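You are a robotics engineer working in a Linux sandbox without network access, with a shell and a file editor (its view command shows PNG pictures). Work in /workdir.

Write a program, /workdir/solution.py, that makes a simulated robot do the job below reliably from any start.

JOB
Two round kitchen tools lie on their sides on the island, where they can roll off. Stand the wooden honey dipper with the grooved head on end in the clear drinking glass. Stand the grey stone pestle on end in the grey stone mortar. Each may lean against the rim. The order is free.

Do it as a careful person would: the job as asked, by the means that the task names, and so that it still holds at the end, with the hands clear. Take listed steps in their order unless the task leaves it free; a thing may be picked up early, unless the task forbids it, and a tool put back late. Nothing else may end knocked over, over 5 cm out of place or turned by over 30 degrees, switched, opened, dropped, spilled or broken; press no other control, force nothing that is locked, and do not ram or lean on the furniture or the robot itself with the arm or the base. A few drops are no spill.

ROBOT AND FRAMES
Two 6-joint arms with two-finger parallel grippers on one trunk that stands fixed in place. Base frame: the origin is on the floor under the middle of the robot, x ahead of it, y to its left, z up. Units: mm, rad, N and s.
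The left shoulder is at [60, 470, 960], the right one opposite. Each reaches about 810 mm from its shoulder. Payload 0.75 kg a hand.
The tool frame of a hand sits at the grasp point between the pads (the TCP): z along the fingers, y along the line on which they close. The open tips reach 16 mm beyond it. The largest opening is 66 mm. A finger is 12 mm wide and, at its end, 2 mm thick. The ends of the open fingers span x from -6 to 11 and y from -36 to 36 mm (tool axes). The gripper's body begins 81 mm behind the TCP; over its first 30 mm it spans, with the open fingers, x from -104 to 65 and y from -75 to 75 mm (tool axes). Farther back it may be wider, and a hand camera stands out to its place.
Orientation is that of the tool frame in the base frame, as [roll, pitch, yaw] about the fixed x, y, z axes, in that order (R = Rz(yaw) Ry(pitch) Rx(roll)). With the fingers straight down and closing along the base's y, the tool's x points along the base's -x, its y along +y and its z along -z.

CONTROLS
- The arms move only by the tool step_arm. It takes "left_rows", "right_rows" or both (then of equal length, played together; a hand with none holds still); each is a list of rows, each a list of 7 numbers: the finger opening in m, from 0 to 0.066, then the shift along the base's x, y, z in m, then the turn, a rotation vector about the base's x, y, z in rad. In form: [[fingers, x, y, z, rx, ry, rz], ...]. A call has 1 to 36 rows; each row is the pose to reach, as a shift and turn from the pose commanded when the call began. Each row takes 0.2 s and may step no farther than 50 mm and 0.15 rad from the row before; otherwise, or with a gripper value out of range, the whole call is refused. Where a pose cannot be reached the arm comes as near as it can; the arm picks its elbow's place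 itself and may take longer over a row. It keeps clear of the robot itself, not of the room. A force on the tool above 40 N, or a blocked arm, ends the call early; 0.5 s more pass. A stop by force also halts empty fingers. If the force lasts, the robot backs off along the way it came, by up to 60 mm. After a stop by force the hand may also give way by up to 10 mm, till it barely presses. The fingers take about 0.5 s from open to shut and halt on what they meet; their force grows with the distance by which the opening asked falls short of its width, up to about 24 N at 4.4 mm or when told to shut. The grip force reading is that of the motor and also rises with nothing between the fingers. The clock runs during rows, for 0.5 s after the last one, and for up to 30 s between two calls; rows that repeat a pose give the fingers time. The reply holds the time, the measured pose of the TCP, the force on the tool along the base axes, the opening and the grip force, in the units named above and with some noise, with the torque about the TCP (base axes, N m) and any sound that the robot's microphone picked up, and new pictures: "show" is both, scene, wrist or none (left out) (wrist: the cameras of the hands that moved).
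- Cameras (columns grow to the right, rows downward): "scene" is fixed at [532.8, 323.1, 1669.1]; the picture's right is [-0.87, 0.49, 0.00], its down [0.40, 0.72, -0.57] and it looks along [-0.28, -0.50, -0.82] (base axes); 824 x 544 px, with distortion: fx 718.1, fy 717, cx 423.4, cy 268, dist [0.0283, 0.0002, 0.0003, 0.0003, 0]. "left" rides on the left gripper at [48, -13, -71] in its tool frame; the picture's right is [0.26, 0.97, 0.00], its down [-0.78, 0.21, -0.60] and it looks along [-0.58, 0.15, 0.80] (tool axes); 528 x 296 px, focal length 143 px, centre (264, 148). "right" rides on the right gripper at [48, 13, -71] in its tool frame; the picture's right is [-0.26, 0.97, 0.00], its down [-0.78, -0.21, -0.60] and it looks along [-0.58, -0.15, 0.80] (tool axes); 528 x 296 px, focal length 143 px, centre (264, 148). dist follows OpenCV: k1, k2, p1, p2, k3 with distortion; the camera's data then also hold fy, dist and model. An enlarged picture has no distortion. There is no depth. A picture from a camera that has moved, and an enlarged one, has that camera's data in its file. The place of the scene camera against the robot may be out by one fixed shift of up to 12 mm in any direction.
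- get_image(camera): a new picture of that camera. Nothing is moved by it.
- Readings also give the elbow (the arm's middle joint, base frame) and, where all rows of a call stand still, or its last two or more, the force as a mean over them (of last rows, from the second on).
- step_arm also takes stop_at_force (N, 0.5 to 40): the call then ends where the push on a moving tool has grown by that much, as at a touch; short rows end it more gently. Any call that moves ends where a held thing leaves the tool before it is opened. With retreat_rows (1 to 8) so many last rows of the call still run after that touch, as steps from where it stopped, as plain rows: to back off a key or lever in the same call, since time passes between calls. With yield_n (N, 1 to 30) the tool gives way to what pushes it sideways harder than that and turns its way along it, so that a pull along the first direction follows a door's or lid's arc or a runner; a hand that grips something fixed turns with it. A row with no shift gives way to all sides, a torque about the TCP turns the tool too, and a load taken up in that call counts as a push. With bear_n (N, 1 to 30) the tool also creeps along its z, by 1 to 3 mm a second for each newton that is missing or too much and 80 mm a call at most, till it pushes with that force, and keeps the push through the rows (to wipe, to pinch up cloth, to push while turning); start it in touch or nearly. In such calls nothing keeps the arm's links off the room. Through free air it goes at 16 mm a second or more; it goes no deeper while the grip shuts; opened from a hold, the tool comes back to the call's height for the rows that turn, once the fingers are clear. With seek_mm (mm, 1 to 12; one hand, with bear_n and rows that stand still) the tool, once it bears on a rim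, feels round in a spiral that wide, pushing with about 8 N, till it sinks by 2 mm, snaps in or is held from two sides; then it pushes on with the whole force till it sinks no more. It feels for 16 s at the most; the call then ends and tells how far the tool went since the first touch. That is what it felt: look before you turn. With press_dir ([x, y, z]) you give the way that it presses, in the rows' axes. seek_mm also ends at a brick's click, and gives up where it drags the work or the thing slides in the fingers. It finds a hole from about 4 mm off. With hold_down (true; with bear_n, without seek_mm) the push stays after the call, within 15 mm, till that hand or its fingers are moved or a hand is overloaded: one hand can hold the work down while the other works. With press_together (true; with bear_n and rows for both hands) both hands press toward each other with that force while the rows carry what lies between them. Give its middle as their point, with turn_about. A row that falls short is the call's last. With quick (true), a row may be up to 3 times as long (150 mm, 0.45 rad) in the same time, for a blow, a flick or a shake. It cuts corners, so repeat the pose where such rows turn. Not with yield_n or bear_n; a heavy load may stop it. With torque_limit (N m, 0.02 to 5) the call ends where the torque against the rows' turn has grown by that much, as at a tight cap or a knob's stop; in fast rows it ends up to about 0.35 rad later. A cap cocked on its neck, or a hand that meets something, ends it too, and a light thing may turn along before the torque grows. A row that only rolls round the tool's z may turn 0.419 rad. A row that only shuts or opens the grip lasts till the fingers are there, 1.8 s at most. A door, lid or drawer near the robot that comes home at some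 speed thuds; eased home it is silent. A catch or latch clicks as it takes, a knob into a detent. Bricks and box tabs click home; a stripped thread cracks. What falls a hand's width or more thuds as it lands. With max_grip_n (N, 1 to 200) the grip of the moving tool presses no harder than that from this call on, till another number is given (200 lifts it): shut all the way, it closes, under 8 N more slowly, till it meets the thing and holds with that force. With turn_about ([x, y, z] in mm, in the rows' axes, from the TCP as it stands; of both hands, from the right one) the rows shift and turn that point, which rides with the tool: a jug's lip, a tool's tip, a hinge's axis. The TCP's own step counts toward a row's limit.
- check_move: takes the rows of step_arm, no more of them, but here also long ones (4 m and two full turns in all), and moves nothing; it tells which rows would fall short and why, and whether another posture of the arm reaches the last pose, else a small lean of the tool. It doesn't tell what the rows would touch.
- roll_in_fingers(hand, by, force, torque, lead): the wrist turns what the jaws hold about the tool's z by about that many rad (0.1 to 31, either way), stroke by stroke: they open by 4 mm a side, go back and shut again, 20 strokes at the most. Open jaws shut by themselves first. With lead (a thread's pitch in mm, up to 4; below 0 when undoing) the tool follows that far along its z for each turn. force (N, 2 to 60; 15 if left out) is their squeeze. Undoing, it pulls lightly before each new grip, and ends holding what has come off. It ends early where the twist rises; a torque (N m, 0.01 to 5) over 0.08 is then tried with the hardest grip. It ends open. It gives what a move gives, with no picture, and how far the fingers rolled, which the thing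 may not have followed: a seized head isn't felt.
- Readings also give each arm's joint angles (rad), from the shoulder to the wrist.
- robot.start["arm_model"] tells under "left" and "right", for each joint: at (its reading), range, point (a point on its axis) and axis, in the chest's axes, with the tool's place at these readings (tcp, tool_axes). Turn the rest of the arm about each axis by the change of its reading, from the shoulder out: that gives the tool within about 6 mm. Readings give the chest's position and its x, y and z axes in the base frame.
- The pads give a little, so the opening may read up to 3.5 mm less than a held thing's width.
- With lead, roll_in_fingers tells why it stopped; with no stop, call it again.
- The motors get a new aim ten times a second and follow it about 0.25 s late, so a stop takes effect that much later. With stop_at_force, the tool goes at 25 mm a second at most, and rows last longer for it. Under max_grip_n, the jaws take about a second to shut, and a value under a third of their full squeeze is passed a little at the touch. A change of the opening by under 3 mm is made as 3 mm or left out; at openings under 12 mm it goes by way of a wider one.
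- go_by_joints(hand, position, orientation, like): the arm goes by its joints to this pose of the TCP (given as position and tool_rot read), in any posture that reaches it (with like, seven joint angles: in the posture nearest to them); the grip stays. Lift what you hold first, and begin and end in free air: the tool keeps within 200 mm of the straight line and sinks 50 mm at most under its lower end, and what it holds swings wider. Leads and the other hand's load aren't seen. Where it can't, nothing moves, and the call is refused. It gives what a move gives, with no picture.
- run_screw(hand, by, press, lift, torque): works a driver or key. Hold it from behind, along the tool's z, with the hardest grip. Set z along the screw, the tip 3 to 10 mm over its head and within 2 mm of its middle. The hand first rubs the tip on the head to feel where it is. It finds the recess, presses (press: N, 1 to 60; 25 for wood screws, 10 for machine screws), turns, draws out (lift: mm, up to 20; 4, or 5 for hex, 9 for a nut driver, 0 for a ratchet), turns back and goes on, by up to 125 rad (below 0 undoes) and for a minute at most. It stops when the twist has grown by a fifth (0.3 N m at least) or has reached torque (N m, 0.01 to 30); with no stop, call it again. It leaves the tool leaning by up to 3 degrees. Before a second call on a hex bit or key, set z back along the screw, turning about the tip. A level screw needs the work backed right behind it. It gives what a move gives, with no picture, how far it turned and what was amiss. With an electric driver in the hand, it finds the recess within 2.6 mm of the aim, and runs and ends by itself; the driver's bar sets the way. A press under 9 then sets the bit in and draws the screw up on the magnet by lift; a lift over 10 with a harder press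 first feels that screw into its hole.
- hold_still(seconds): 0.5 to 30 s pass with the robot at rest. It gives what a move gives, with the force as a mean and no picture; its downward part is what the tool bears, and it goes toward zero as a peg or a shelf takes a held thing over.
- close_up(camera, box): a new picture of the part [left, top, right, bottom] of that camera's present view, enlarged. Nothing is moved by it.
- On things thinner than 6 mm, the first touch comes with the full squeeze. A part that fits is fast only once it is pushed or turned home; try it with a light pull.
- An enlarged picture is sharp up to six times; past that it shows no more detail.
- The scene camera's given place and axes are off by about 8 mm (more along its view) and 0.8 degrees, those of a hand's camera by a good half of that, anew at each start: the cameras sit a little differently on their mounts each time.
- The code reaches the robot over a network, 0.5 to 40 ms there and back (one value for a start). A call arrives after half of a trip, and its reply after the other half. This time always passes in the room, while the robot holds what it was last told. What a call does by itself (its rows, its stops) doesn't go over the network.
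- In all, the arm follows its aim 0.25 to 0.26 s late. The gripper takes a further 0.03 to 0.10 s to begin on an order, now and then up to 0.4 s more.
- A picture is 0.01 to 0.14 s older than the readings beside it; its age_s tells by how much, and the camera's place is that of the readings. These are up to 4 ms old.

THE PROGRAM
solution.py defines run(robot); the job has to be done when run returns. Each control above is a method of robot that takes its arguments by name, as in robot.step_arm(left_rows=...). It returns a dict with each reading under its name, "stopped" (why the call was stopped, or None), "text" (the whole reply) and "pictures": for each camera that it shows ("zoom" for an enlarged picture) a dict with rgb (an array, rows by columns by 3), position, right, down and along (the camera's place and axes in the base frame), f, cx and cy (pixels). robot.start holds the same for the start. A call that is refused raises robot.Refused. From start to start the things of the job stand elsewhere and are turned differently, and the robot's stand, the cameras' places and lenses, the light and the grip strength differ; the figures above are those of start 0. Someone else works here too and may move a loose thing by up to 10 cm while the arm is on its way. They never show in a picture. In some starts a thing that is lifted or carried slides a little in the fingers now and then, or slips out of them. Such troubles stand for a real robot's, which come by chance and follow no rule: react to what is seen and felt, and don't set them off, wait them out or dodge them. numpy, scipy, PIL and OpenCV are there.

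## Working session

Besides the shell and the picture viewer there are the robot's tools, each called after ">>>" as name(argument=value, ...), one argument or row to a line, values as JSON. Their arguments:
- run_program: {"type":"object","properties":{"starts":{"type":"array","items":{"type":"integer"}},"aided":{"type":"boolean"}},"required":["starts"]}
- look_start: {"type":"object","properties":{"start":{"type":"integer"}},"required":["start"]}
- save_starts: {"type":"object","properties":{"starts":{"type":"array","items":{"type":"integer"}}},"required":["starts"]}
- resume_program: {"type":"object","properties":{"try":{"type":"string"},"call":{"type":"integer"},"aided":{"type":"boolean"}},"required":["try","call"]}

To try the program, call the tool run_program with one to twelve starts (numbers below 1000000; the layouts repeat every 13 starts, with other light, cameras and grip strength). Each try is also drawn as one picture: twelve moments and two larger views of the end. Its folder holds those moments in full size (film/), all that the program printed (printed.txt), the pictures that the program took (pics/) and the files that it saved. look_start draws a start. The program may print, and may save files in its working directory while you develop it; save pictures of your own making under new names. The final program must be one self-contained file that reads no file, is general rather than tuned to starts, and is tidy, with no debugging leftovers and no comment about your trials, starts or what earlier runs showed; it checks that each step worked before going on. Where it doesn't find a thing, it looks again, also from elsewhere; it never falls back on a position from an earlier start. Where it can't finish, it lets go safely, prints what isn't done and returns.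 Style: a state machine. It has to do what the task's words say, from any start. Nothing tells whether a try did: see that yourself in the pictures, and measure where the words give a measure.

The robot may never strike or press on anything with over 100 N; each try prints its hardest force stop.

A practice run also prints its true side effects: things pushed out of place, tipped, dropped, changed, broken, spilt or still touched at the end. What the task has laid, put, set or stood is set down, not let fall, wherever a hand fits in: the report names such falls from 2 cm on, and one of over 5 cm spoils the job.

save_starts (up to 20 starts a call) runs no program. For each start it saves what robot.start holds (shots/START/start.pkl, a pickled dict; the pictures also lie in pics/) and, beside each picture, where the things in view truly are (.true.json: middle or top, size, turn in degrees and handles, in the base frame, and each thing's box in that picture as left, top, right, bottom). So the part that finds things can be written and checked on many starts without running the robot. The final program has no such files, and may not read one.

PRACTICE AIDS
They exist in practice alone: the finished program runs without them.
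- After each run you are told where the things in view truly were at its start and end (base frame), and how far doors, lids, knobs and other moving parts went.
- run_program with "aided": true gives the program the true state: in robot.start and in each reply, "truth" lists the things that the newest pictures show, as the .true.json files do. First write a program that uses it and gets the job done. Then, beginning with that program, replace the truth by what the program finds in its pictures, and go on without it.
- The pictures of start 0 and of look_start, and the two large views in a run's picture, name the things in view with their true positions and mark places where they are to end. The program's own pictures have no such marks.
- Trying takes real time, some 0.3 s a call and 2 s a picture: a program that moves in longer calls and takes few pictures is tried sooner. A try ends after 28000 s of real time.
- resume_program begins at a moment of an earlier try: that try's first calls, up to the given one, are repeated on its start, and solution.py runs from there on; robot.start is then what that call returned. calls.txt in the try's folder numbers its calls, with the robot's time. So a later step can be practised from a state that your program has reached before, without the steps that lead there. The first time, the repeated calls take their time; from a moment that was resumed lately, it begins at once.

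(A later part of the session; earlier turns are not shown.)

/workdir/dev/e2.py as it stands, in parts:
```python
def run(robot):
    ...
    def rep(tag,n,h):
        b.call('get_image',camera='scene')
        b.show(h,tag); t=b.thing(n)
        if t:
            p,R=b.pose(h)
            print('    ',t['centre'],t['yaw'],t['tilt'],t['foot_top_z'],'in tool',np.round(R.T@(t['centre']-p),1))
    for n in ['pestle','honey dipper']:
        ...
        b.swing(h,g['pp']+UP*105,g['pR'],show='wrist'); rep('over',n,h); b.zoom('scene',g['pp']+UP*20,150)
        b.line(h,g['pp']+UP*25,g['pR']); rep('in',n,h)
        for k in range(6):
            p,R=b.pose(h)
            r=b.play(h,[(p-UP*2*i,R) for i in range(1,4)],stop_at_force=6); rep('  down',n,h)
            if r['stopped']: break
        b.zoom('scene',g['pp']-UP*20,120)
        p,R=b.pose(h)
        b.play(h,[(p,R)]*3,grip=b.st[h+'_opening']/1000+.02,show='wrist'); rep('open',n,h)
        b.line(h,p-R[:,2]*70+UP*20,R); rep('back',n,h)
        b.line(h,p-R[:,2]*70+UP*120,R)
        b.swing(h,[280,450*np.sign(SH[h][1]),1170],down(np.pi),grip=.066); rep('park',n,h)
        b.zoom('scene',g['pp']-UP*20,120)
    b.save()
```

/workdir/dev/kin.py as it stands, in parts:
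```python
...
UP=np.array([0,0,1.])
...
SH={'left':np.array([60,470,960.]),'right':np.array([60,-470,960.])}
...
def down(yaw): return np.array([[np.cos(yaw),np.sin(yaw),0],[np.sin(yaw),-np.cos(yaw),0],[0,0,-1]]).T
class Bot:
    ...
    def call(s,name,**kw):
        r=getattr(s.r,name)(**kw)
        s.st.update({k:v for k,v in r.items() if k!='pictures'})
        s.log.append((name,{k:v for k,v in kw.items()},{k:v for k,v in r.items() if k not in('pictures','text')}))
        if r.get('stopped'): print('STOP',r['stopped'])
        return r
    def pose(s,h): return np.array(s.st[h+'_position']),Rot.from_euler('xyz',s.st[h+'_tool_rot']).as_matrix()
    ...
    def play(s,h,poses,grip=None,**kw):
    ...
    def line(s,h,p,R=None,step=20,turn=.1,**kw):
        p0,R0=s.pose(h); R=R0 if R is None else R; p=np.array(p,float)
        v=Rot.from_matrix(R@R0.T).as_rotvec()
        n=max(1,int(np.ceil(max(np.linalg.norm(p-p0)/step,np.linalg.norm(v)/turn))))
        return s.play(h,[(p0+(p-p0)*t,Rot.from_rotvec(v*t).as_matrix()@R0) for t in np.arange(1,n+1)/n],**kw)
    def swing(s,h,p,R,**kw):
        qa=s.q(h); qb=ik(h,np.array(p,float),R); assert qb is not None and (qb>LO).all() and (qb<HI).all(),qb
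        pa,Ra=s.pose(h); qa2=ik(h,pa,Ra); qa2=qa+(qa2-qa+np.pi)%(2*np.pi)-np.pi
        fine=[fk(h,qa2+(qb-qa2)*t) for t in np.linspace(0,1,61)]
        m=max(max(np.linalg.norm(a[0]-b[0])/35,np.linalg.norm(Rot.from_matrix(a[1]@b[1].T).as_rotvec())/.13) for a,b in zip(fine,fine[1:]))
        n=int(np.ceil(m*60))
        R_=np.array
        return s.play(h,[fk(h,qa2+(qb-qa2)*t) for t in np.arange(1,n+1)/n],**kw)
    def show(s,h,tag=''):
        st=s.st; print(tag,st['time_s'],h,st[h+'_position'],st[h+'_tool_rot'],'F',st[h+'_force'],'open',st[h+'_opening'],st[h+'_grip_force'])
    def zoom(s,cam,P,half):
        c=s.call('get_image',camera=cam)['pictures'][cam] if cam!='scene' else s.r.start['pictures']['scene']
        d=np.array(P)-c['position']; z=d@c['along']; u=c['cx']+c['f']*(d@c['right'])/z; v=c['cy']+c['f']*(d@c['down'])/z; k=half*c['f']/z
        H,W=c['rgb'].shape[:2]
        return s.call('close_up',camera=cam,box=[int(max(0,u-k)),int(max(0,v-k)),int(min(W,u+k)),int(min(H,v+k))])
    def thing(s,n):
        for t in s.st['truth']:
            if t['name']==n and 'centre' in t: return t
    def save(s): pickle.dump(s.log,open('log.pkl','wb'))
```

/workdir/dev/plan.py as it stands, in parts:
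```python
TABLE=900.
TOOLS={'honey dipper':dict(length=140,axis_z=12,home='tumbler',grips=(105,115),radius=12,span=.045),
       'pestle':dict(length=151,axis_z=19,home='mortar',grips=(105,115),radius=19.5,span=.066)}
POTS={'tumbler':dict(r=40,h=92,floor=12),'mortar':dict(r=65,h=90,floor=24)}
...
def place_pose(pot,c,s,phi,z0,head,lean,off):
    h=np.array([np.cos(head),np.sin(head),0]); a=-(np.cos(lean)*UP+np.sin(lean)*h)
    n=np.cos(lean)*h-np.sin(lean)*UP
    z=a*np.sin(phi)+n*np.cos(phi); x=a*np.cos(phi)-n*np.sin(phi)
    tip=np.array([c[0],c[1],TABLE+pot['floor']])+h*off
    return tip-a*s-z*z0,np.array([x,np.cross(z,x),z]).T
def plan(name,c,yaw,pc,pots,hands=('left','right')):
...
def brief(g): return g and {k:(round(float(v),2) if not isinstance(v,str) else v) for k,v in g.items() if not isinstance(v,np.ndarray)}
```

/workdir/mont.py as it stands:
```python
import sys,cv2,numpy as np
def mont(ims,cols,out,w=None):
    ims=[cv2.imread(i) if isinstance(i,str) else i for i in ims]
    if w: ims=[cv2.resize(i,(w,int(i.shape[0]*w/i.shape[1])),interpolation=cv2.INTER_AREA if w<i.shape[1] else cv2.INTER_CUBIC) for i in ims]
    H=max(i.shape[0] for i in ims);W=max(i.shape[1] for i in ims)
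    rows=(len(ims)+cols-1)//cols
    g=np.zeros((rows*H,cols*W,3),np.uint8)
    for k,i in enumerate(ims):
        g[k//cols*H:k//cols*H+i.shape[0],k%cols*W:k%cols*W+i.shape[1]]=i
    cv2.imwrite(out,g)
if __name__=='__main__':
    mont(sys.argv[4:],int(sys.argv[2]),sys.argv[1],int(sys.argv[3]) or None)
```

View /workdir/pics/a.png

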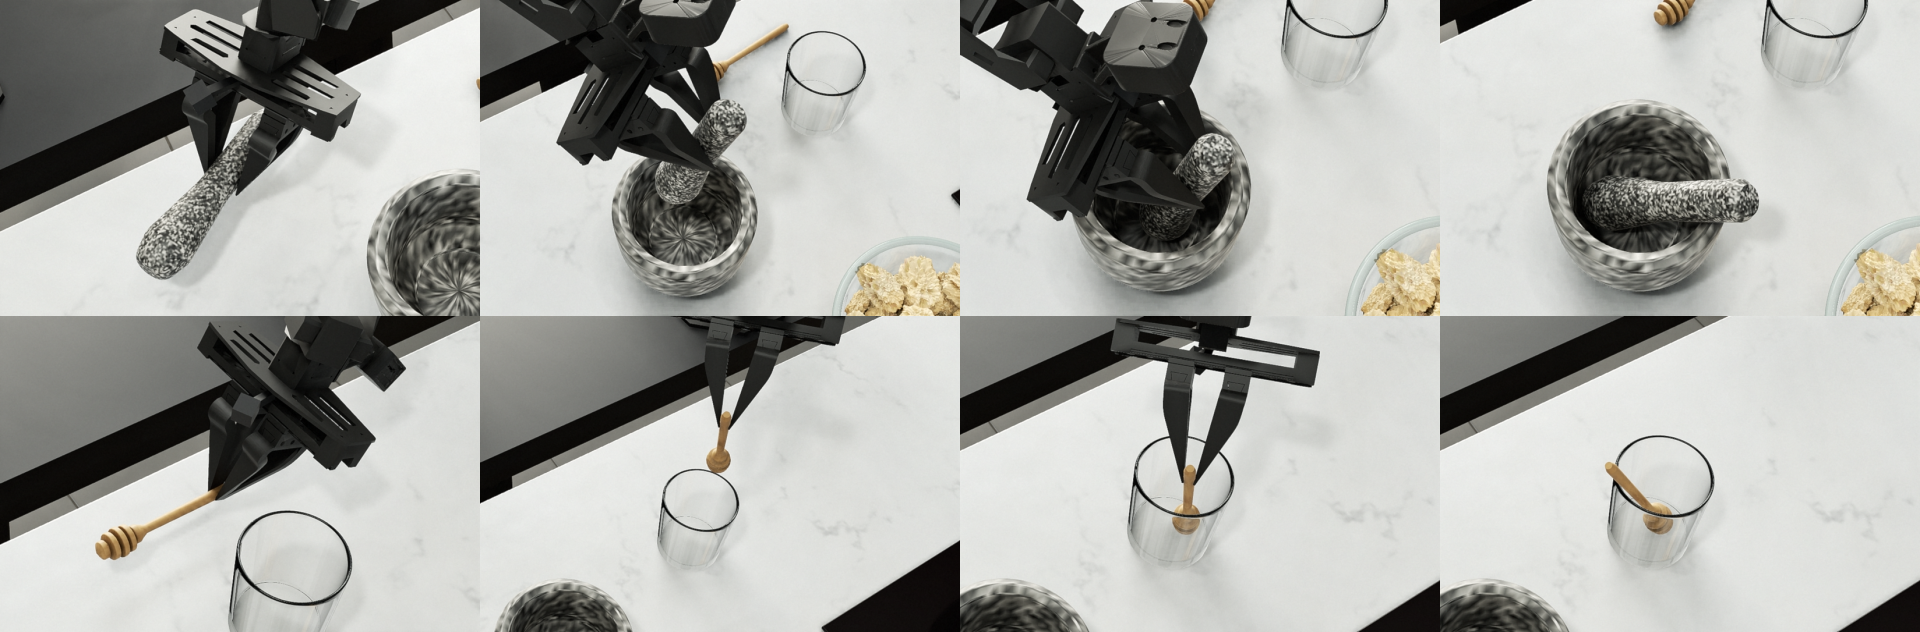

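View /workdir/pics/b.png

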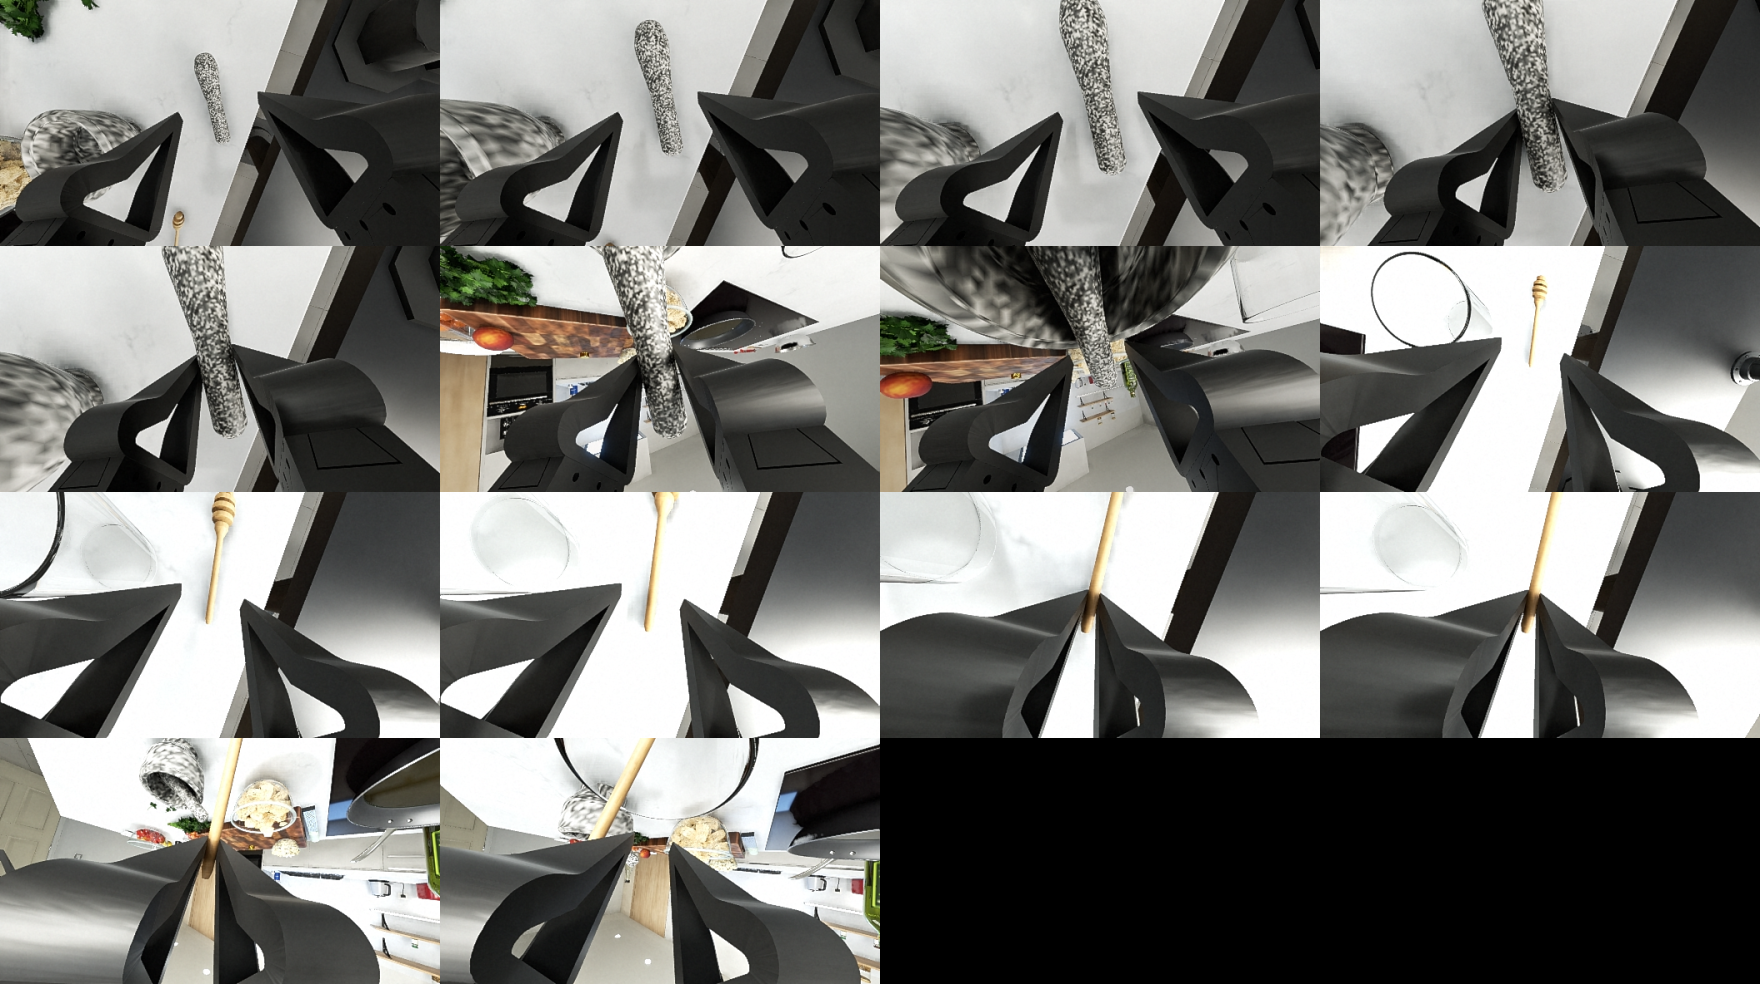

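```bash
cd /workdir
cat > dev/e3.py <<'E'
def run(robot):
    b=Bot(robot)
    o={n:b.thing(n) for n in list(TOOLS)+list(POTS)}
    pots=[(o[n]['centre'],POTS[n]['r'],900+POTS[n]['h']) for n in POTS]
    key=int(o['honey dipper']['centre'][1])
    VAR={33:(0,0,0,0),85:(10,18,8,12),64:(18,18,15,12),-10:(25,12,20,6),-18:(0,22,0,16),40:(14,24,10,18)}[key]
    for h in SH: b.swing(h,[280,450*np.sign(SH[h][1]),1170],down(np.pi))
    def rep(tag,n,h,pc):
        b.call('get_image',camera='scene'); t=b.thing(n)
        if t: print('#',n[:4],tag,np.array(t['centre'])-[pc[0],pc[1],0],t['yaw'],t['tilt'],t['foot_top_z'],b.st[h+'_force'])
    for i,n in enumerate(['pestle','honey dipper']):
        T=TOOLS[n]; pc=o[T['home']]['centre']; g=plan(n,o[n]['centre'],np.radians(o[n]['yaw']),pc,pots); h=g['hand']
        lean,off=VAR[2*i:2*i+2]; print('#',n,lean,off,brief(g))
        pp,pR=place_pose(POTS[T['home']],pc,g['s'],g['phi'],g['z0'],g['head'],np.radians(lean),0)
        hv=np.array([np.cos(g['head']),np.sin(g['head']),0])
        b.swing(h,g['p']+UP*110,g['R'],grip=T['span'])
        b.line(h,g['p']+UP*50,g['R'],show='wrist')
        b.line(h,g['p']+UP*15,g['R'])
        p,R=b.pose(h)
        b.play(h,[(p-UP*2*i,R) for i in range(1,20)],stop_at_force=6); b.show(h,'  down')
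        p,R=b.pose(h)
        b.play(h,[(p+UP*4,R)]+[(p+UP*4,R)]*3,grip=0,show='wrist'); b.show(h,'shut')
        b.line(h,g['p']+UP*130,g['R'])
        b.swing(h,pp+UP*105,pR,show='both')
        b.line(h,pp+UP*50,pR)
        b.line(h,pp+UP*15+hv*off,pR); rep('in',n,h,pc)
        p,R=b.pose(h)
        b.play(h,[(p-UP*2*i,R) for i in range(1,16)],stop_at_force=4); rep('down',n,h,pc)
        p,R=b.pose(h); w=b.st[h+'_opening']/1000
        b.play(h,[(p,R)]*3,grip=w+.004); rep('open1',n,h,pc)
        b.play(h,[(p,R)]*3,grip=w+.016,show='wrist'); rep('open2',n,h,pc)
        b.line(h,p-R[:,2]*70+UP*20,R)
        b.line(h,p-R[:,2]*70+UP*120,R)
        b.swing(h,[280,450*np.sign(SH[h][1]),1170],down(np.pi),grip=.066); 
        b.call('hold_still',seconds=10);rep('park',n,h,pc)
        b.zoom('scene',pp-UP*40,100)
    b.save()
E
cat dev/kin.py dev/plan.py dev/e3.py > solution.py
```

```text
(no output)
```

>>> run_program(
  starts=[0,1,2,4,5,6],
  aided=true,
)

```text
start 0: the program ran to its end; ended at 92 s after 46 calls; force stops 0; side effects: none; picture: runs/005_start0/film.png
truly, at the start (base frame, mm): honey dipper middle [346.0, 33.0, 912.0], turned 94.0 degrees; tumbler top [529.0, 34.0, 912.0], turned -7.0 degrees; pestle middle [391.0, -225.0, 919.0], turned 57.0 degrees; mortar top [535.0, -214.0, 924.0], turned -172.0 degrees; tumbler middle [529.0, 34.0, 946.0], turned -7.0 degrees; mortar middle [535.0, -214.0, 945.0], turned -172.0 degrees
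truly, at the end (base frame, mm): honey dipper middle [349.0, 11.0, 912.0], turned 96.0 degrees; tumbler top [529.0, 34.0, 912.0], turned -6.0 degrees; pestle middle [456.0, -190.0, 919.0], turned 55.0 degrees; mortar top [535.0, -214.0, 924.0], turned -172.0 degrees; mortar middle [535.0, -214.0, 945.0], turned -172.0 degrees; parsley sprig middle [612.0, -478.0, 909.0], turned 94.0 degrees
# pestle 0 0 {'score': 51.38, 'hand': 'right', 's': 105.0, 'phi': 0.49, 'psi': 0.0, 'z0': 1.13, 'cl': 37.45, 'm': 0.44, 'pcl': 21.84, 'head': 0.49, 'lean': 0.21}
STOP stopped in row 3 (right hand): the force on the tool changed by as much as was asked; the commanded pose now lies on the row's line, as far along as the tool got
  down 13.4 right [375.6, -251.0, 935.4] [3.138, -0.491, 0.986] F [-7.8, -4.0, -3.6] open 65.9 0.0
shut 14.7 right [373.7, -250.6, 937.6] [-3.131, -0.477, 0.99] F [-0.9, -0.3, -3.4] open 0.0 16.4
# pest in [-79.  24. 919.] 55.0 0 [900.0, 939.0] [0.3, 1.8, 4.9]
# pest down [-79.  24. 919.] 55.0 0 [900.0, 939.0] [1.4, 0.2, 6.6]
# pest open1 [-79.  24. 919.] 55.0 0 [900.0, 939.0] [-1.3, 0.0, 5.6]
# pest open2 [-79.  24. 919.] 55.0 0 [900.0, 939.0] [0.1, 0.2, 5.0]
# pest park [-79.  24. 919.] 55.0 0 [900.0, 939.0] [3.0, 1.3, -0.5]
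# honey dipper 0 0 {'score': 48.64, 'hand': 'right', 's': 115.0, 'phi': 0.17, 'psi': 0.0, 'z0': 8.12, 'cl': 45.17, 'm': 0.55, 'pcl': 22.72, 'head': 0.39, 'lean': 0.21}
STOP stopped in row 15 (right hand): the force on the tool changed by as much as was asked; the commanded pose now lies on the row's line, as far along as the tool got
  down 56.0 right [348.4, -15.0, 919.7] [3.129, -0.189, 1.641] F [0.1, -0.1, -0.3] open 44.8 0.0
shut 57.3 right [348.4, -14.9, 919.6] [3.128, -0.192, 1.64] F [5.6, 8.2, 0.3] open 7.5 24.3
STOP stopped in row 6 (right hand): the held thing left the tool; the commanded pose is now the measured one
# hone in [-180.  -23.  912.] 96.0 0 [900.0, 924.0] [1.9, 0.6, 4.8]
# hone down [-180.  -23.  912.] 96.0 0 [900.0, 924.0] [1.8, 1.0, 5.7]
# hone open1 [-180.  -23.  912.] 96.0 0 [900.0, 924.0] [-1.1, -3.2, 3.7]
# hone open2 [-180.  -23.  912.] 96.0 0 [900.0, 924.0] [-2.1, -3.7, 2.3]
# hone park [-180.  -23.  912.] 96.0 0 [900.0, 924.0] [6.0, 0.3, 3.4]

start 1: the program ran to its end; ended at 90 s after 46 calls; force stops 0; side effects: none; picture: runs/005_start1/film.png
truly, at the start (base frame, mm): honey dipper middle [312.0, 85.0, 912.0], turned -65.0 degrees; pestle middle [316.0, -134.0, 919.0], turned 82.0 degrees; mortar top [514.0, -23.0, 924.0], turned -30.0 degrees; tumbler middle [465.0, 162.0, 946.0], turned -35.0 degrees; mortar middle [514.0, -23.0, 945.0], turned -30.0 degrees; piece of bread middle [649.0, -6.0, 980.0]; piece of bread middle [664.0, 26.0, 974.0]; piece of bread middle [687.0, 1.0, 981.0]; piece of bread middle [691.0, 58.0, 977.0]
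truly, at the end (base frame, mm): honey dipper middle [482.0, 143.0, 980.0], turned 129.0 degrees; pestle middle [336.0, -82.0, 916.0], turned 56.0 degrees; mortar top [514.0, -23.0, 924.0], turned -30.0 degrees; parsley sprig middle [562.0, -428.0, 909.0], turned 94.0 degrees; tumbler middle [465.0, 162.0, 946.0], turned -35.0 degrees; parsley sprig middle [612.0, -385.0, 909.0], turned 86.0 degrees
# pestle 10 18 {'score': 51.79, 'hand': 'right', 's': 105.0, 'phi': 0.49, 'psi': 0.0, 'z0': 1.13, 'cl': 37.45, 'm': 0.53, 'pcl': 21.84, 'head': 0.78, 'lean': 0.21}
STOP stopped in row 12 (right hand): the force on the tool changed by as much as was asked; the commanded pose now lies on the row's line, as far along as the tool got
  down 15.6 right [310.6, -163.8, 918.0] [-3.14, -0.494, 1.427] F [-1.9, -1.0, -3.5] open 66.0 0.1
shut 16.9 right [306.1, -166.0, 919.3] [-3.124, -0.471, 1.427] F [-7.2, -7.1, 0.5] open 25.0 33.2
STOP stopped in row 6 (right hand): the held thing left the tool; the commanded pose is now the measured one
# pest in [-178.  -59.  916.] 56.0 108 [888.0, 945.0] [-8.4, -9.3, -2.3]
STOP stopped in row 2 (right hand): the force on the tool changed by as much as was asked; the commanded pose now lies on the row's line, as far along as the tool got
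# pest down [-178.  -59.  916.] 56.0 108 [888.0, 945.0] [-2.0, -0.9, -1.6]
# pest open1 [-178.  -59.  916.] 56.0 108 [888.0, 945.0] [-3.7, -3.4, -2.6]
# pest open2 [-178.  -59.  916.] 56.0 108 [888.0, 945.0] [0.1, -0.4, 0.6]
# pest park [-178.  -59.  916.] 56.0 108 [888.0, 945.0] [6.7, 0.0, 4.3]
# honey dipper 8 12 {'score': 46.7, 'hand': 'left', 's': 115.0, 'phi': 0.49, 'psi': 0.0, 'z0': 9.06, 'cl': 37.45, 'm': 0.17, 'pcl': 22.72, 'head': -0.65, 'lean': 0.21}
STOP stopped in row 11 (left hand): the force on the tool changed by as much as was asked; the commanded pose now lies on the row's line, as far along as the tool got
  down 56.7 left [290.4, 129.2, 915.7] [3.141, -0.49, -1.14] F [-1.1, -2.0, -1.8] open 45.0 0.2
shut 58.1 left [289.0, 131.5, 917.2] [3.133, -0.471, -1.131] F [-3.5, 3.3, 1.3] open 7.2 32.5
# hone in [ 12. -13. 998.] 128.0 81 [927.0, 1070.0] [0.9, -1.4, 6.7]
STOP stopped in row 14 (left hand): the force on the tool changed by as much as was asked; the commanded pose now lies on the row's line, as far along as the tool got
# hone down [ 13. -15. 981.] 128.0 81 [910.0, 1052.0] [-2.1, 0.8, -3.4]
# hone open1 [ 17. -19. 980.] 129.0 77 [908.0, 1051.0] [-4.9, 1.8, -2.2]
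# hone open2 [ 17. -19. 980.] 129.0 77 [908.0, 1051.0] [5.6, -5.5, 3.3]
# hone park [ 17. -19. 980.] 129.0 77 [908.0, 1051.0] [3.2, -0.9, -0.7]

start 2: the program ran to its end; ended at 90 s after 46 calls; force stops 0; side effects: none; picture: runs/005_start2/film.png
truly, at the start (base frame, mm): honey dipper middle [351.0, 64.0, 912.0], turned -82.0 degrees; pestle middle [357.0, -243.0, 919.0], turned -59.0 degrees; mortar top [510.0, -115.0, 924.0], turned 103.0 degrees; tumbler middle [448.0, 91.0, 946.0], turned 138.0 degrees; mortar middle [510.0, -115.0, 945.0], turned 103.0 degrees; parsley sprig middle [562.0, -428.0, 909.0], turned 94.0 degrees; piece of bread middle [649.0, -5.0, 980.0]; parsley sprig middle [612.0, -385.0, 909.0], turned 86.0 degrees; piece of bread middle [649.0, -24.0, 961.0]; piece of bread middle [655.0, -3.0, 961.0]; piece of bread middle [664.0, 26.0, 974.0]; piece of bread middle [664.0, -42.0, 971.0]; piece of bread middle [673.0, -25.0, 968.0]; piece of bread middle [691.0, 58.0, 977.0]; piece of bread middle [683.0, 51.0, 956.0]; piece of bread middle [687.0, 1.0, 981.0]
truly, at the end (base frame, mm): honey dipper middle [465.0, 75.0, 978.0], turned 114.0 degrees; tumbler top [448.0, 91.0, 912.0], turned 138.0 degrees; pestle middle [426.0, -287.0, 918.0], turned -50.0 degrees; mortar top [510.0, -115.0, 924.0], turned 103.0 degrees; parsley sprig middle [562.0, -428.0, 909.0], turned 94.0 degrees; parsley sprig middle [612.0, -385.0, 909.0], turned 86.0 degrees
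# pestle 18 18 {'score': 51.79, 'hand': 'right', 's': 105.0, 'phi': 0.49, 'psi': 0.0, 'z0': 1.13, 'cl': 37.45, 'm': 0.55, 'pcl': 21.84, 'head': 0.67, 'lean': 0.21}
STOP stopped in row 14 (right hand): the force on the tool changed by as much as was asked; the commanded pose now lies on the row's line, as far along as the tool got
  down 15.8 right [341.3, -216.8, 913.5] [3.141, -0.492, -1.023] F [-3.7, -4.4, -2.2] open 65.9 0.0
shut 17.1 right [340.1, -218.1, 917.5] [3.119, -0.498, -1.009] F [-5.9, -7.8, -3.2] open 0.0 26.3
# pest in [ -84. -172.  918.] -50.0 54 [889.0, 947.0] [3.7, 3.3, 7.0]
# pest down [ -84. -172.  918.] -50.0 54 [889.0, 947.0] [2.9, 2.9, 7.0]
# pest open1 [ -84. -172.  918.] -50.0 54 [889.0, 947.0] [3.4, 3.5, 6.0]
# pest open2 [ -84. -172.  918.] -50.0 54 [889.0, 947.0] [-7.8, -5.5, -0.8]
# pest park [ -84. -172.  918.] -50.0 54 [889.0, 947.0] [8.4, 1.2, 3.3]
# honey dipper 15 12 {'score': 49.62, 'hand': 'left', 's': 115.0, 'phi': 0.49, 'psi': 0.0, 'z0': 9.06, 'cl': 27.1, 'm': 0.57, 'pcl': 22.72, 'head': -0.77, 'lean': 0.21}
STOP stopped in row 12 (left hand): the force on the tool changed by as much as was asked; the commanded pose now lies on the row's line, as far along as the tool got
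  down 56.7 left [343.7, 111.1, 915.2] [3.135, -0.494, -1.428] F [3.7, -4.7, -0.6] open 45.0 0.4
shut 58.0 left [340.6, 113.1, 914.8] [3.119, -0.474, -1.421] F [-3.3, 2.0, 0.6] open 7.2 33.2
# hone in [  19.  -13. 1009.] 116.0 76 [937.0, 1080.0] [6.8, -7.2, 5.8]
STOP stopped in row 14 (left hand): the force on the tool changed by as much as was asked; the commanded pose now lies on the row's line, as far along as the tool got
# hone down [ 18. -11. 990.] 116.0 76 [919.0, 1062.0] [-7.7, 8.6, -5.6]
# hone open1 [ 17. -16. 978.] 114.0 73 [907.0, 1049.0] [-9.1, 8.2, -5.4]
# hone open2 [ 17. -16. 978.] 114.0 73 [907.0, 1049.0] [-2.3, 0.4, -0.2]
# hone park [ 17. -16. 978.] 114.0 73 [907.0, 1049.0] [6.3, -1.8, 3.1]

start 4: the program ran to its end; ended at 91 s after 46 calls; force stops 0; side effects: none; picture: runs/005_start4/film.png
truly, at the start (base frame, mm): honey dipper middle [352.0, -10.0, 912.0], turned -57.0 degrees; tumbler top [514.0, 79.0, 912.0], turned -12.0 degrees; pestle middle [334.0, -329.0, 919.0], turned -113.0 degrees; mortar top [515.0, -195.0, 924.0], turned -67.0 degrees; mortar middle [515.0, -195.0, 945.0], turned -67.0 degrees; tumbler middle [514.0, 79.0, 946.0], turned -12.0 degrees; piece of bread middle [649.0, -124.0, 961.0]; piece of bread middle [649.0, -105.0, 980.0]; piece of bread middle [664.0, -142.0, 971.0]; parsley sprig middle [562.0, -528.0, 909.0], turned 94.0 degrees; piece of bread middle [659.0, -135.0, 953.0]; piece of bread middle [649.0, -91.0, 950.0]; piece of bread middle [673.0, -125.0, 968.0]; parsley sprig middle [612.0, -485.0, 909.0], turned 86.0 degrees; piece of bread middle [684.0, -154.0, 956.0]; piece of bread middle [655.0, -66.0, 950.0]
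truly, at the end (base frame, mm): honey dipper middle [525.0, 67.0, 973.0], turned 135.0 degrees; tumbler top [514.0, 79.0, 912.0], turned -12.0 degrees; pestle middle [546.0, -180.0, 995.0], turned -148.0 degrees; mortar top [515.0, -195.0, 924.0], turned -67.0 degrees; parsley sprig middle [562.0, -528.0, 909.0], turned 94.0 degrees; mortar middle [515.0, -195.0, 945.0], turned -67.0 degrees; parsley sprig middle [612.0, -485.0, 909.0], turned 86.0 degrees
# pestle 25 12 {'score': 51.28, 'hand': 'right', 's': 105.0, 'phi': 0.49, 'psi': 0.0, 'z0': 1.13, 'cl': 24.06, 'm': 0.33, 'pcl': 21.84, 'head': 0.54, 'lean': 0.21}
STOP stopped in row 12 (right hand): the force on the tool changed by as much as was asked; the commanded pose now lies on the row's line, as far along as the tool got
  down 13.9 right [344.8, -301.5, 917.2] [-3.133, -0.489, -1.981] F [-1.1, 0.9, 0.3] open 66.0 0.0
shut 15.3 right [342.7, -303.4, 919.1] [3.138, -0.505, -1.967] F [-6.2, -4.1, -0.1] open 26.0 25.3
# pest in [  36.   16. 1022.] -149.0 66 [945.0, 1099.0] [3.2, 2.4, 4.1]
STOP stopped in row 12 (right hand): the force on the tool changed by as much as was asked; the commanded pose now lies on the row's line, as far along as the tool got
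# pest down [  34.   15. 1002.] -150.0 63 [925.0, 1078.0] [-7.4, -5.1, -5.9]
# pest open1 [ 31.  15. 995.] -148.0 63 [918.0, 1072.0] [-13.4, -8.0, -6.0]
# pest open2 [ 31.  15. 995.] -148.0 63 [918.0, 1072.0] [-13.4, -7.0, -6.1]
# pest park [ 31.  15. 995.] -148.0 63 [918.0, 1072.0] [6.0, 0.8, 3.8]
# honey dipper 20 6 {'score': 41.93, 'hand': 'left', 's': 115.0, 'phi': 0.49, 'psi': 0.17, 'z0': 9.2, 'cl': 31.39, 'm': 0.07, 'pcl': 22.72, 'head': -0.71, 'lean': 0.21}
STOP stopped in row 10 (left hand): the force on the tool changed by as much as was asked; the commanded pose now lies on the row's line, as far along as the tool got
  down 56.5 left [324.1, 31.8, 922.1] [-2.944, -0.478, -1.088] F [-4.0, 7.1, -3.1] open 45.0 0.1
shut 57.9 left [323.8, 34.0, 922.5] [-2.942, -0.462, -1.084] F [-4.1, 7.5, -0.2] open 7.0 25.3
# hone in [ 20. -20. 991.] 133.0 67 [922.0, 1061.0] [20.1, -16.6, 5.7]
# hone down [ 15. -15. 975.] 134.0 57 [909.0, 1041.0] [15.5, -13.1, 4.2]
# hone open1 [ 11. -12. 973.] 135.0 63 [904.0, 1041.0] [17.0, -14.2, 2.5]
# hone open2 [ 11. -12. 973.] 135.0 63 [904.0, 1041.0] [-4.1, 4.6, -8.4]
# hone park [ 11. -12. 973.] 135.0 63 [904.0, 1041.0] [6.6, -0.7, 3.0]

start 5: the program ran to its end; ended at 94 s after 46 calls; force stops 0; side effects: none; picture: runs/005_start5/film.png
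truly, at the start (base frame, mm): honey dipper middle [385.0, -18.0, 912.0], turned -40.0 degrees; tumbler top [414.0, 127.0, 912.0], turned -53.0 degrees; pestle middle [379.0, -175.0, 919.0], turned 64.0 degrees; mortar top [526.0, -177.0, 924.0], turned 5.0 degrees; tumbler middle [414.0, 127.0, 946.0], turned -53.0 degrees; mortar middle [526.0, -177.0, 945.0], turned 5.0 degrees; piece of bread middle [649.0, -55.0, 980.0]; piece of bread middle [673.0, -75.0, 968.0]; piece of bread middle [664.0, -24.0, 974.0]; piece of bread middle [687.0, -49.0, 981.0]; parsley sprig middle [562.0, -478.0, 909.0], turned 94.0 degrees; piece of bread middle [702.0, -95.0, 968.0]; piece of bread middle [691.0, 8.0, 977.0]; piece of bread middle [716.0, -80.0, 982.0]; parsley sprig middle [612.0, -435.0, 909.0], turned 86.0 degrees
truly, at the end (base frame, mm): honey dipper middle [414.0, 142.0, 967.0], turned -91.0 degrees; pestle middle [540.0, -166.0, 982.0], turned 37.0 degrees; mortar top [523.0, -179.0, 924.0], turned 5.0 degrees; parsley sprig middle [562.0, -478.0, 909.0], turned 94.0 degrees; tumbler middle [414.0, 127.0, 946.0], turned -53.0 degrees; parsley sprig middle [612.0, -435.0, 909.0], turned 86.0 degrees; mortar middle [523.0, -179.0, 945.0], turned 5.0 degrees
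# pestle 0 22 {'score': 51.53, 'hand': 'right', 's': 105.0, 'phi': 0.49, 'psi': 0.0, 'z0': 1.13, 'cl': 37.45, 'm': 0.46, 'pcl': 21.84, 'head': 0.56, 'lean': 0.21}
STOP stopped in row 14 (right hand): the force on the tool changed by as much as was asked; the commanded pose now lies on the row's line, as far along as the tool got
  down 16.0 right [366.2, -201.7, 912.7] [-3.135, -0.494, 1.117] F [-5.1, -0.1, -2.6] open 65.9 0.0
shut 17.3 right [364.7, -203.9, 913.1] [-3.129, -0.475, 1.112] F [-0.8, -1.6, 0.5] open 26.1 29.7
# pest in [  29.   20. 1027.] 33.0 155 [977.0, 1077.0] [-4.5, -3.5, 1.6]
STOP stopped in row 3 (right hand): the force on the tool changed by as much as was asked; the commanded pose now lies on the row's line, as far along as the tool got
# pest down [  30.   21. 1020.] 33.0 155 [970.0, 1069.0] [-4.3, -2.3, -3.3]
# pest open1 [ 14.  11. 982.] 37.0 133 [912.0, 1051.0] [-0.7, 0.2, -0.8]
# pest open2 [ 14.  11. 982.] 37.0 133 [912.0, 1051.0] [-8.2, -4.7, -3.8]
# pest park [ 14.  11. 982.] 37.0 133 [912.0, 1051.0] [3.9, 0.1, -1.2]
# honey dipper 0 16 {'score': 46.94, 'hand': 'left', 's': 115.0, 'phi': 0.49, 'psi': 0.0, 'z0': 9.06, 'cl': 19.85, 'm': 0.35, 'pcl': 22.72, 'head': -0.77, 'lean': 0.21}
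STOP stopped in row 14 (left hand): the force on the tool changed by as much as was asked; the commanded pose now lies on the row's line, as far along as the tool got
  down 59.4 left [347.0, 13.6, 913.0] [3.141, -0.494, -0.702] F [-2.0, 3.4, -2.4] open 44.9 0.0
shut 60.7 left [345.8, 16.0, 913.3] [-3.135, -0.475, -0.7] F [-4.0, 7.3, 0.4] open 7.4 29.9
# hone in [   6.   -7. 1009.] -78.0 92 [938.0, 1080.0] [1.2, 0.6, 5.8]
# hone down [  7.  -8. 982.] -72.0 93 [911.0, 1053.0] [0.4, -0.1, 8.6]
# hone open1 [ -2.  23. 972.] -77.0 119 [904.0, 1039.0] [-1.7, 0.6, 0.6]
# hone open2 [  0.  15. 967.] -91.0 122 [903.0, 1031.0] [0.2, -0.9, 5.9]
# hone park [  0.  15. 967.] -91.0 122 [903.0, 1031.0] [2.3, -0.2, -1.8]

start 6: the program ran to its end; ended at 86 s after 46 calls; force stops 1, the hardest at 40 N; side effects: none; picture: runs/005_start6/film.png
truly, at the start (base frame, mm): honey dipper middle [322.0, 40.0, 912.0], turned -114.0 degrees; tumbler top [460.0, 131.0, 912.0], turned 162.0 degrees; pestle middle [320.0, -180.0, 919.0], turned 69.0 degrees; mortar top [500.0, -223.0, 924.0], turned 72.0 degrees; tumbler middle [460.0, 131.0, 946.0], turned 162.0 degrees; mortar middle [500.0, -223.0, 945.0], turned 72.0 degrees; parsley sprig middle [562.0, -428.0, 909.0], turned 94.0 degrees; piece of bread middle [649.0, -24.0, 961.0]; piece of bread middle [649.0, -5.0, 980.0]; piece of bread middle [664.0, -42.0, 971.0]; parsley sprig middle [612.0, -385.0, 909.0], turned 86.0 degrees; piece of bread middle [664.0, 26.0, 974.0]; piece of bread middle [673.0, -25.0, 968.0]; piece of bread middle [684.0, -54.0, 956.0]; piece of bread middle [691.0, 58.0, 977.0]; piece of bread middle [683.0, 51.0, 956.0]
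truly, at the end (base frame, mm): honey dipper middle [469.0, 106.0, 981.0], turned 130.0 degrees; pestle middle [484.0, -239.0, 984.0], turned 42.0 degrees; mortar top [499.0, -223.0, 924.0], turned 73.0 degrees; parsley sprig middle [562.0, -428.0, 909.0], turned 94.0 degrees; mortar middle [499.0, -223.0, 945.0], turned 73.0 degrees; parsley sprig middle [612.0, -385.0, 909.0], turned 86.0 degrees; tumbler middle [460.0, 131.0, 946.0], turned 162.0 degrees
# pestle 14 24 {'score': 50.98, 'hand': 'right', 's': 105.0, 'phi': 0.49, 'psi': 0.0, 'z0': 1.13, 'cl': 37.45, 'm': 0.44, 'pcl': 21.84, 'head': 0.51, 'lean': 0.21}
STOP stopped in row 13 (right hand): the force on the tool changed by as much as was asked; the commanded pose now lies on the row's line, as far along as the tool got
  down 15.3 right [310.3, -207.2, 913.7] [-3.136, -0.496, 1.189] F [0.2, 1.0, -3.1] open 66.0 0.2
shut 16.6 right [308.0, -209.3, 913.2] [-3.126, -0.473, 1.187] F [-2.2, -1.1, 0.0] open 25.9 33.1
# pest in [  34.   25. 1065.] 21.0 100 [987.0, 1143.0] [-2.4, -2.9, 22.2]
STOP stopped in row 1 (right hand): the force on the tool changed by as much as was asked; the commanded pose now lies on the row's line, as far along as the tool got
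# pest down [  34.   25. 1065.] 21.0 99 [987.0, 1143.0] [1.4, -0.6, 0.5]
STOP stopped in row 2 (right hand): the force on the tool passed its limit at 40 N (the readings are from after the stop); the commanded pose is now the measured one
# pest open1 [-16. -16. 984.] 42.0 61 [912.0, 1056.0] [-3.0, -1.5, -3.4]
# pest open2 [-16. -16. 984.] 42.0 61 [912.0, 1056.0] [7.6, 4.9, 4.9]
# pest park [-16. -16. 984.] 42.0 61 [912.0, 1056.0] [6.0, 1.2, 4.3]
# honey dipper 10 18 {'score': 45.15, 'hand': 'left', 's': 115.0, 'phi': 0.17, 'psi': 0.17, 'z0': 8.25, 'cl': 30.95, 'm': 0.81, 'pcl': 22.72, 'head': -1.14, 'lean': 0.21}
STOP stopped in row 10 (left hand): the force on the tool changed by as much as was asked; the commanded pose now lies on the row's line, as far along as the tool got
  down 53.6 left [337.4, 83.0, 919.6] [-2.967, -0.171, -2.025] F [-4.9, 7.8, -3.8] open 44.9 0.1
shut 54.9 left [335.8, 85.5, 920.9] [-2.985, -0.16, -2.023] F [-7.0, 9.5, 0.0] open 6.9 33.1
# hone in [   9.  -26. 1012.] 117.0 82 [941.0, 1084.0] [-4.1, 3.0, 2.7]
STOP stopped in row 3 (left hand): the force on the tool changed by as much as was asked; the commanded pose now lies on the row's line, as far along as the tool got
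# hone down [   8.  -26. 1008.] 120.0 81 [937.0, 1079.0] [-7.1, 4.1, -3.4]
# hone open1 [  9. -25. 981.] 130.0 80 [909.0, 1052.0] [-8.5, 5.6, -3.8]
# hone open2 [  9. -25. 981.] 130.0 80 [909.0, 1052.0] [-7.1, 2.4, -2.3]
# hone park [  9. -25. 981.] 130.0 80 [909.0, 1052.0] [1.6, -1.2, -2.7]
```

```bash
cd /workdir
for s in 5 6; do ls runs/005_start$s/pics | grep png | head -16 | tr '\n' ' '; echo; done; python3 mont.py pics/a.png 4 480 $(for s in 5 6; do P=runs/005_start$s/pics; ls $P/*_right.png | sed -n 3,4p;  ls $P/*_scene.png | sed -n 2,3p; done)
```

```text
000_left.png 000_right.png 000_scene.png 005_right.png 009_right.png 012_right.png 012_scene.png 015_scene.png 017_scene.png 019_scene.png 020_right.png 021_scene.png 028_scene.png 029_zoom.png 032_left.png 036_left.png 
000_left.png 000_right.png 000_scene.png 005_right.png 009_right.png 012_right.png 012_scene.png 015_scene.png 017_scene.png 019_scene.png 020_right.png 021_scene.png 028_scene.png 029_zoom.png 031_left.png 035_left.png 
```

View /workdir/pics/a.png

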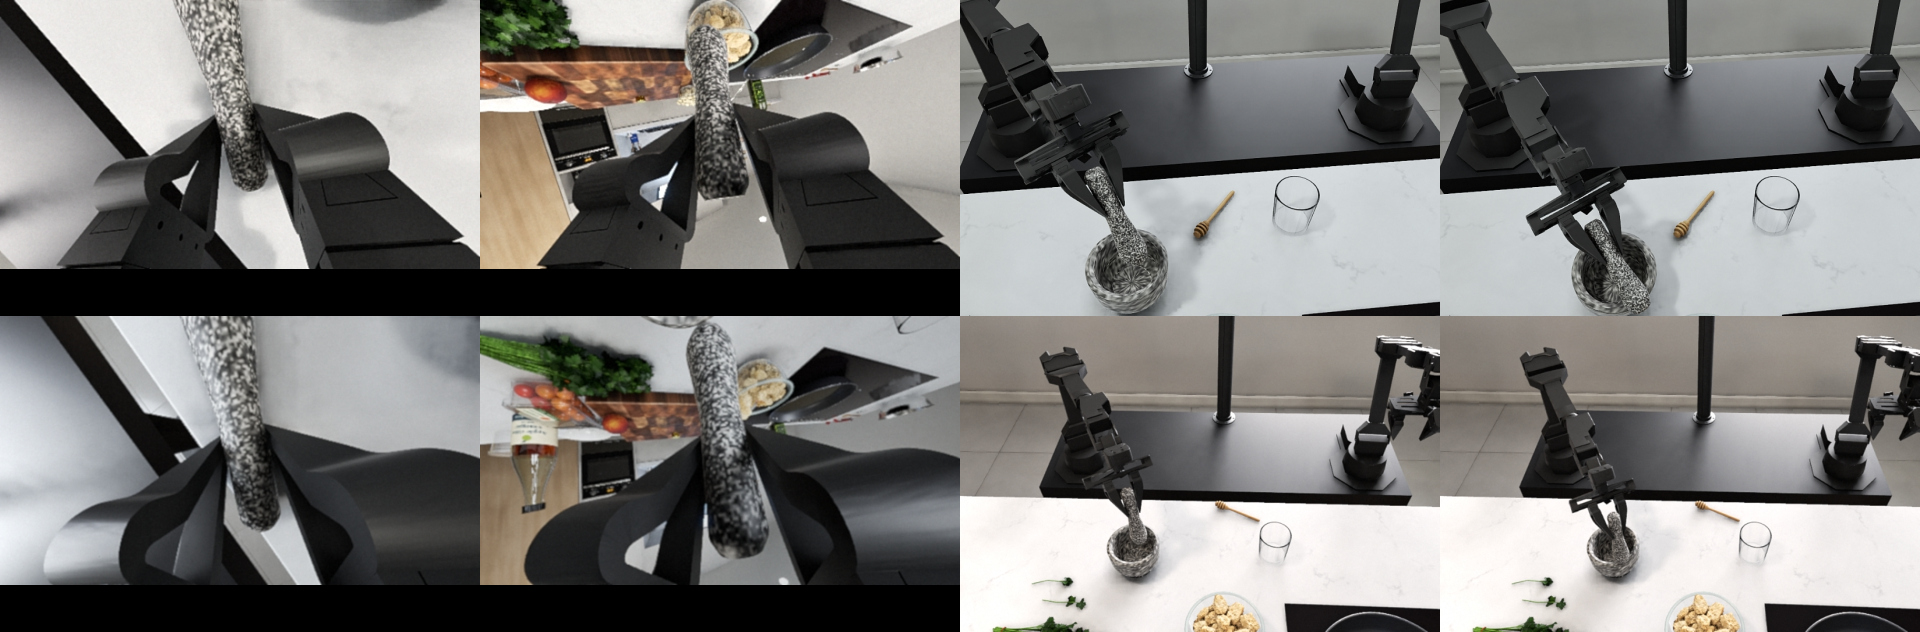

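```bash
cd /workdir
cat > dev/io.py <<'E'
import json,cv2,numpy as np,pickle
def load(path):
    d=json.load(open(path[:-4]+'.json')); d={k:(np.array(v) if isinstance(v,list) else v) for k,v in d.items()}
    d['rgb']=cv2.imread(path)[:,:,::-1].copy(); return d
E
mv dev/io.py dev/dio.py
cat > t3.py <<'E'
import sys; sys.path.insert(0,'dev')
from dio import *
def proj(c,P):
    d=P-c['position']; z=d@c['along']; return np.stack([c['cx']+c['f']*(d@c['right'])/z,c['cy']+c['f']*(d@c['down'])/z],-1)
out=[]
for f,C,yaw in [('001',[346,33,912],94),('002',[391,-225,919],57)]:
    c=load(f'runs/002_start0/pics/{f}_zoom.png'); C=np.array(C,float); a=np.array([np.cos(np.radians(yaw)),np.sin(np.radians(yaw)),0])
    n=np.cross(a,C-c['position']); n/=np.linalg.norm(n)
    s,t=np.meshgrid(np.arange(-110,110,1/7),np.arange(-40,40,1/7))
    uv=proj(c,C+s[...,None]*a+t[...,None]*n).astype(np.float32)
    im=cv2.remap(c['rgb'][:,:,::-1].copy(),uv,None,cv2.INTER_CUBIC)
    for k in range(0,im.shape[1],70): cv2.line(im,(k,0),(k,im.shape[0]),(0,0,255),1)
    for k in range(0,im.shape[0],70): cv2.line(im,(0,k),(im.shape[1],k),(0,0,255),1)
    out.append(im)
cv2.imwrite('pics/a.png',np.vstack(out))
ims=[cv2.imread(f'shots/{s}/pics/000_{h}.png')[60:180,180:360] for h in('left','right') for s in range(12)]
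from mont import mont
mont(ims,6,'pics/b.png',270)
E
python3 t3.py
```

```text
(no output)
```

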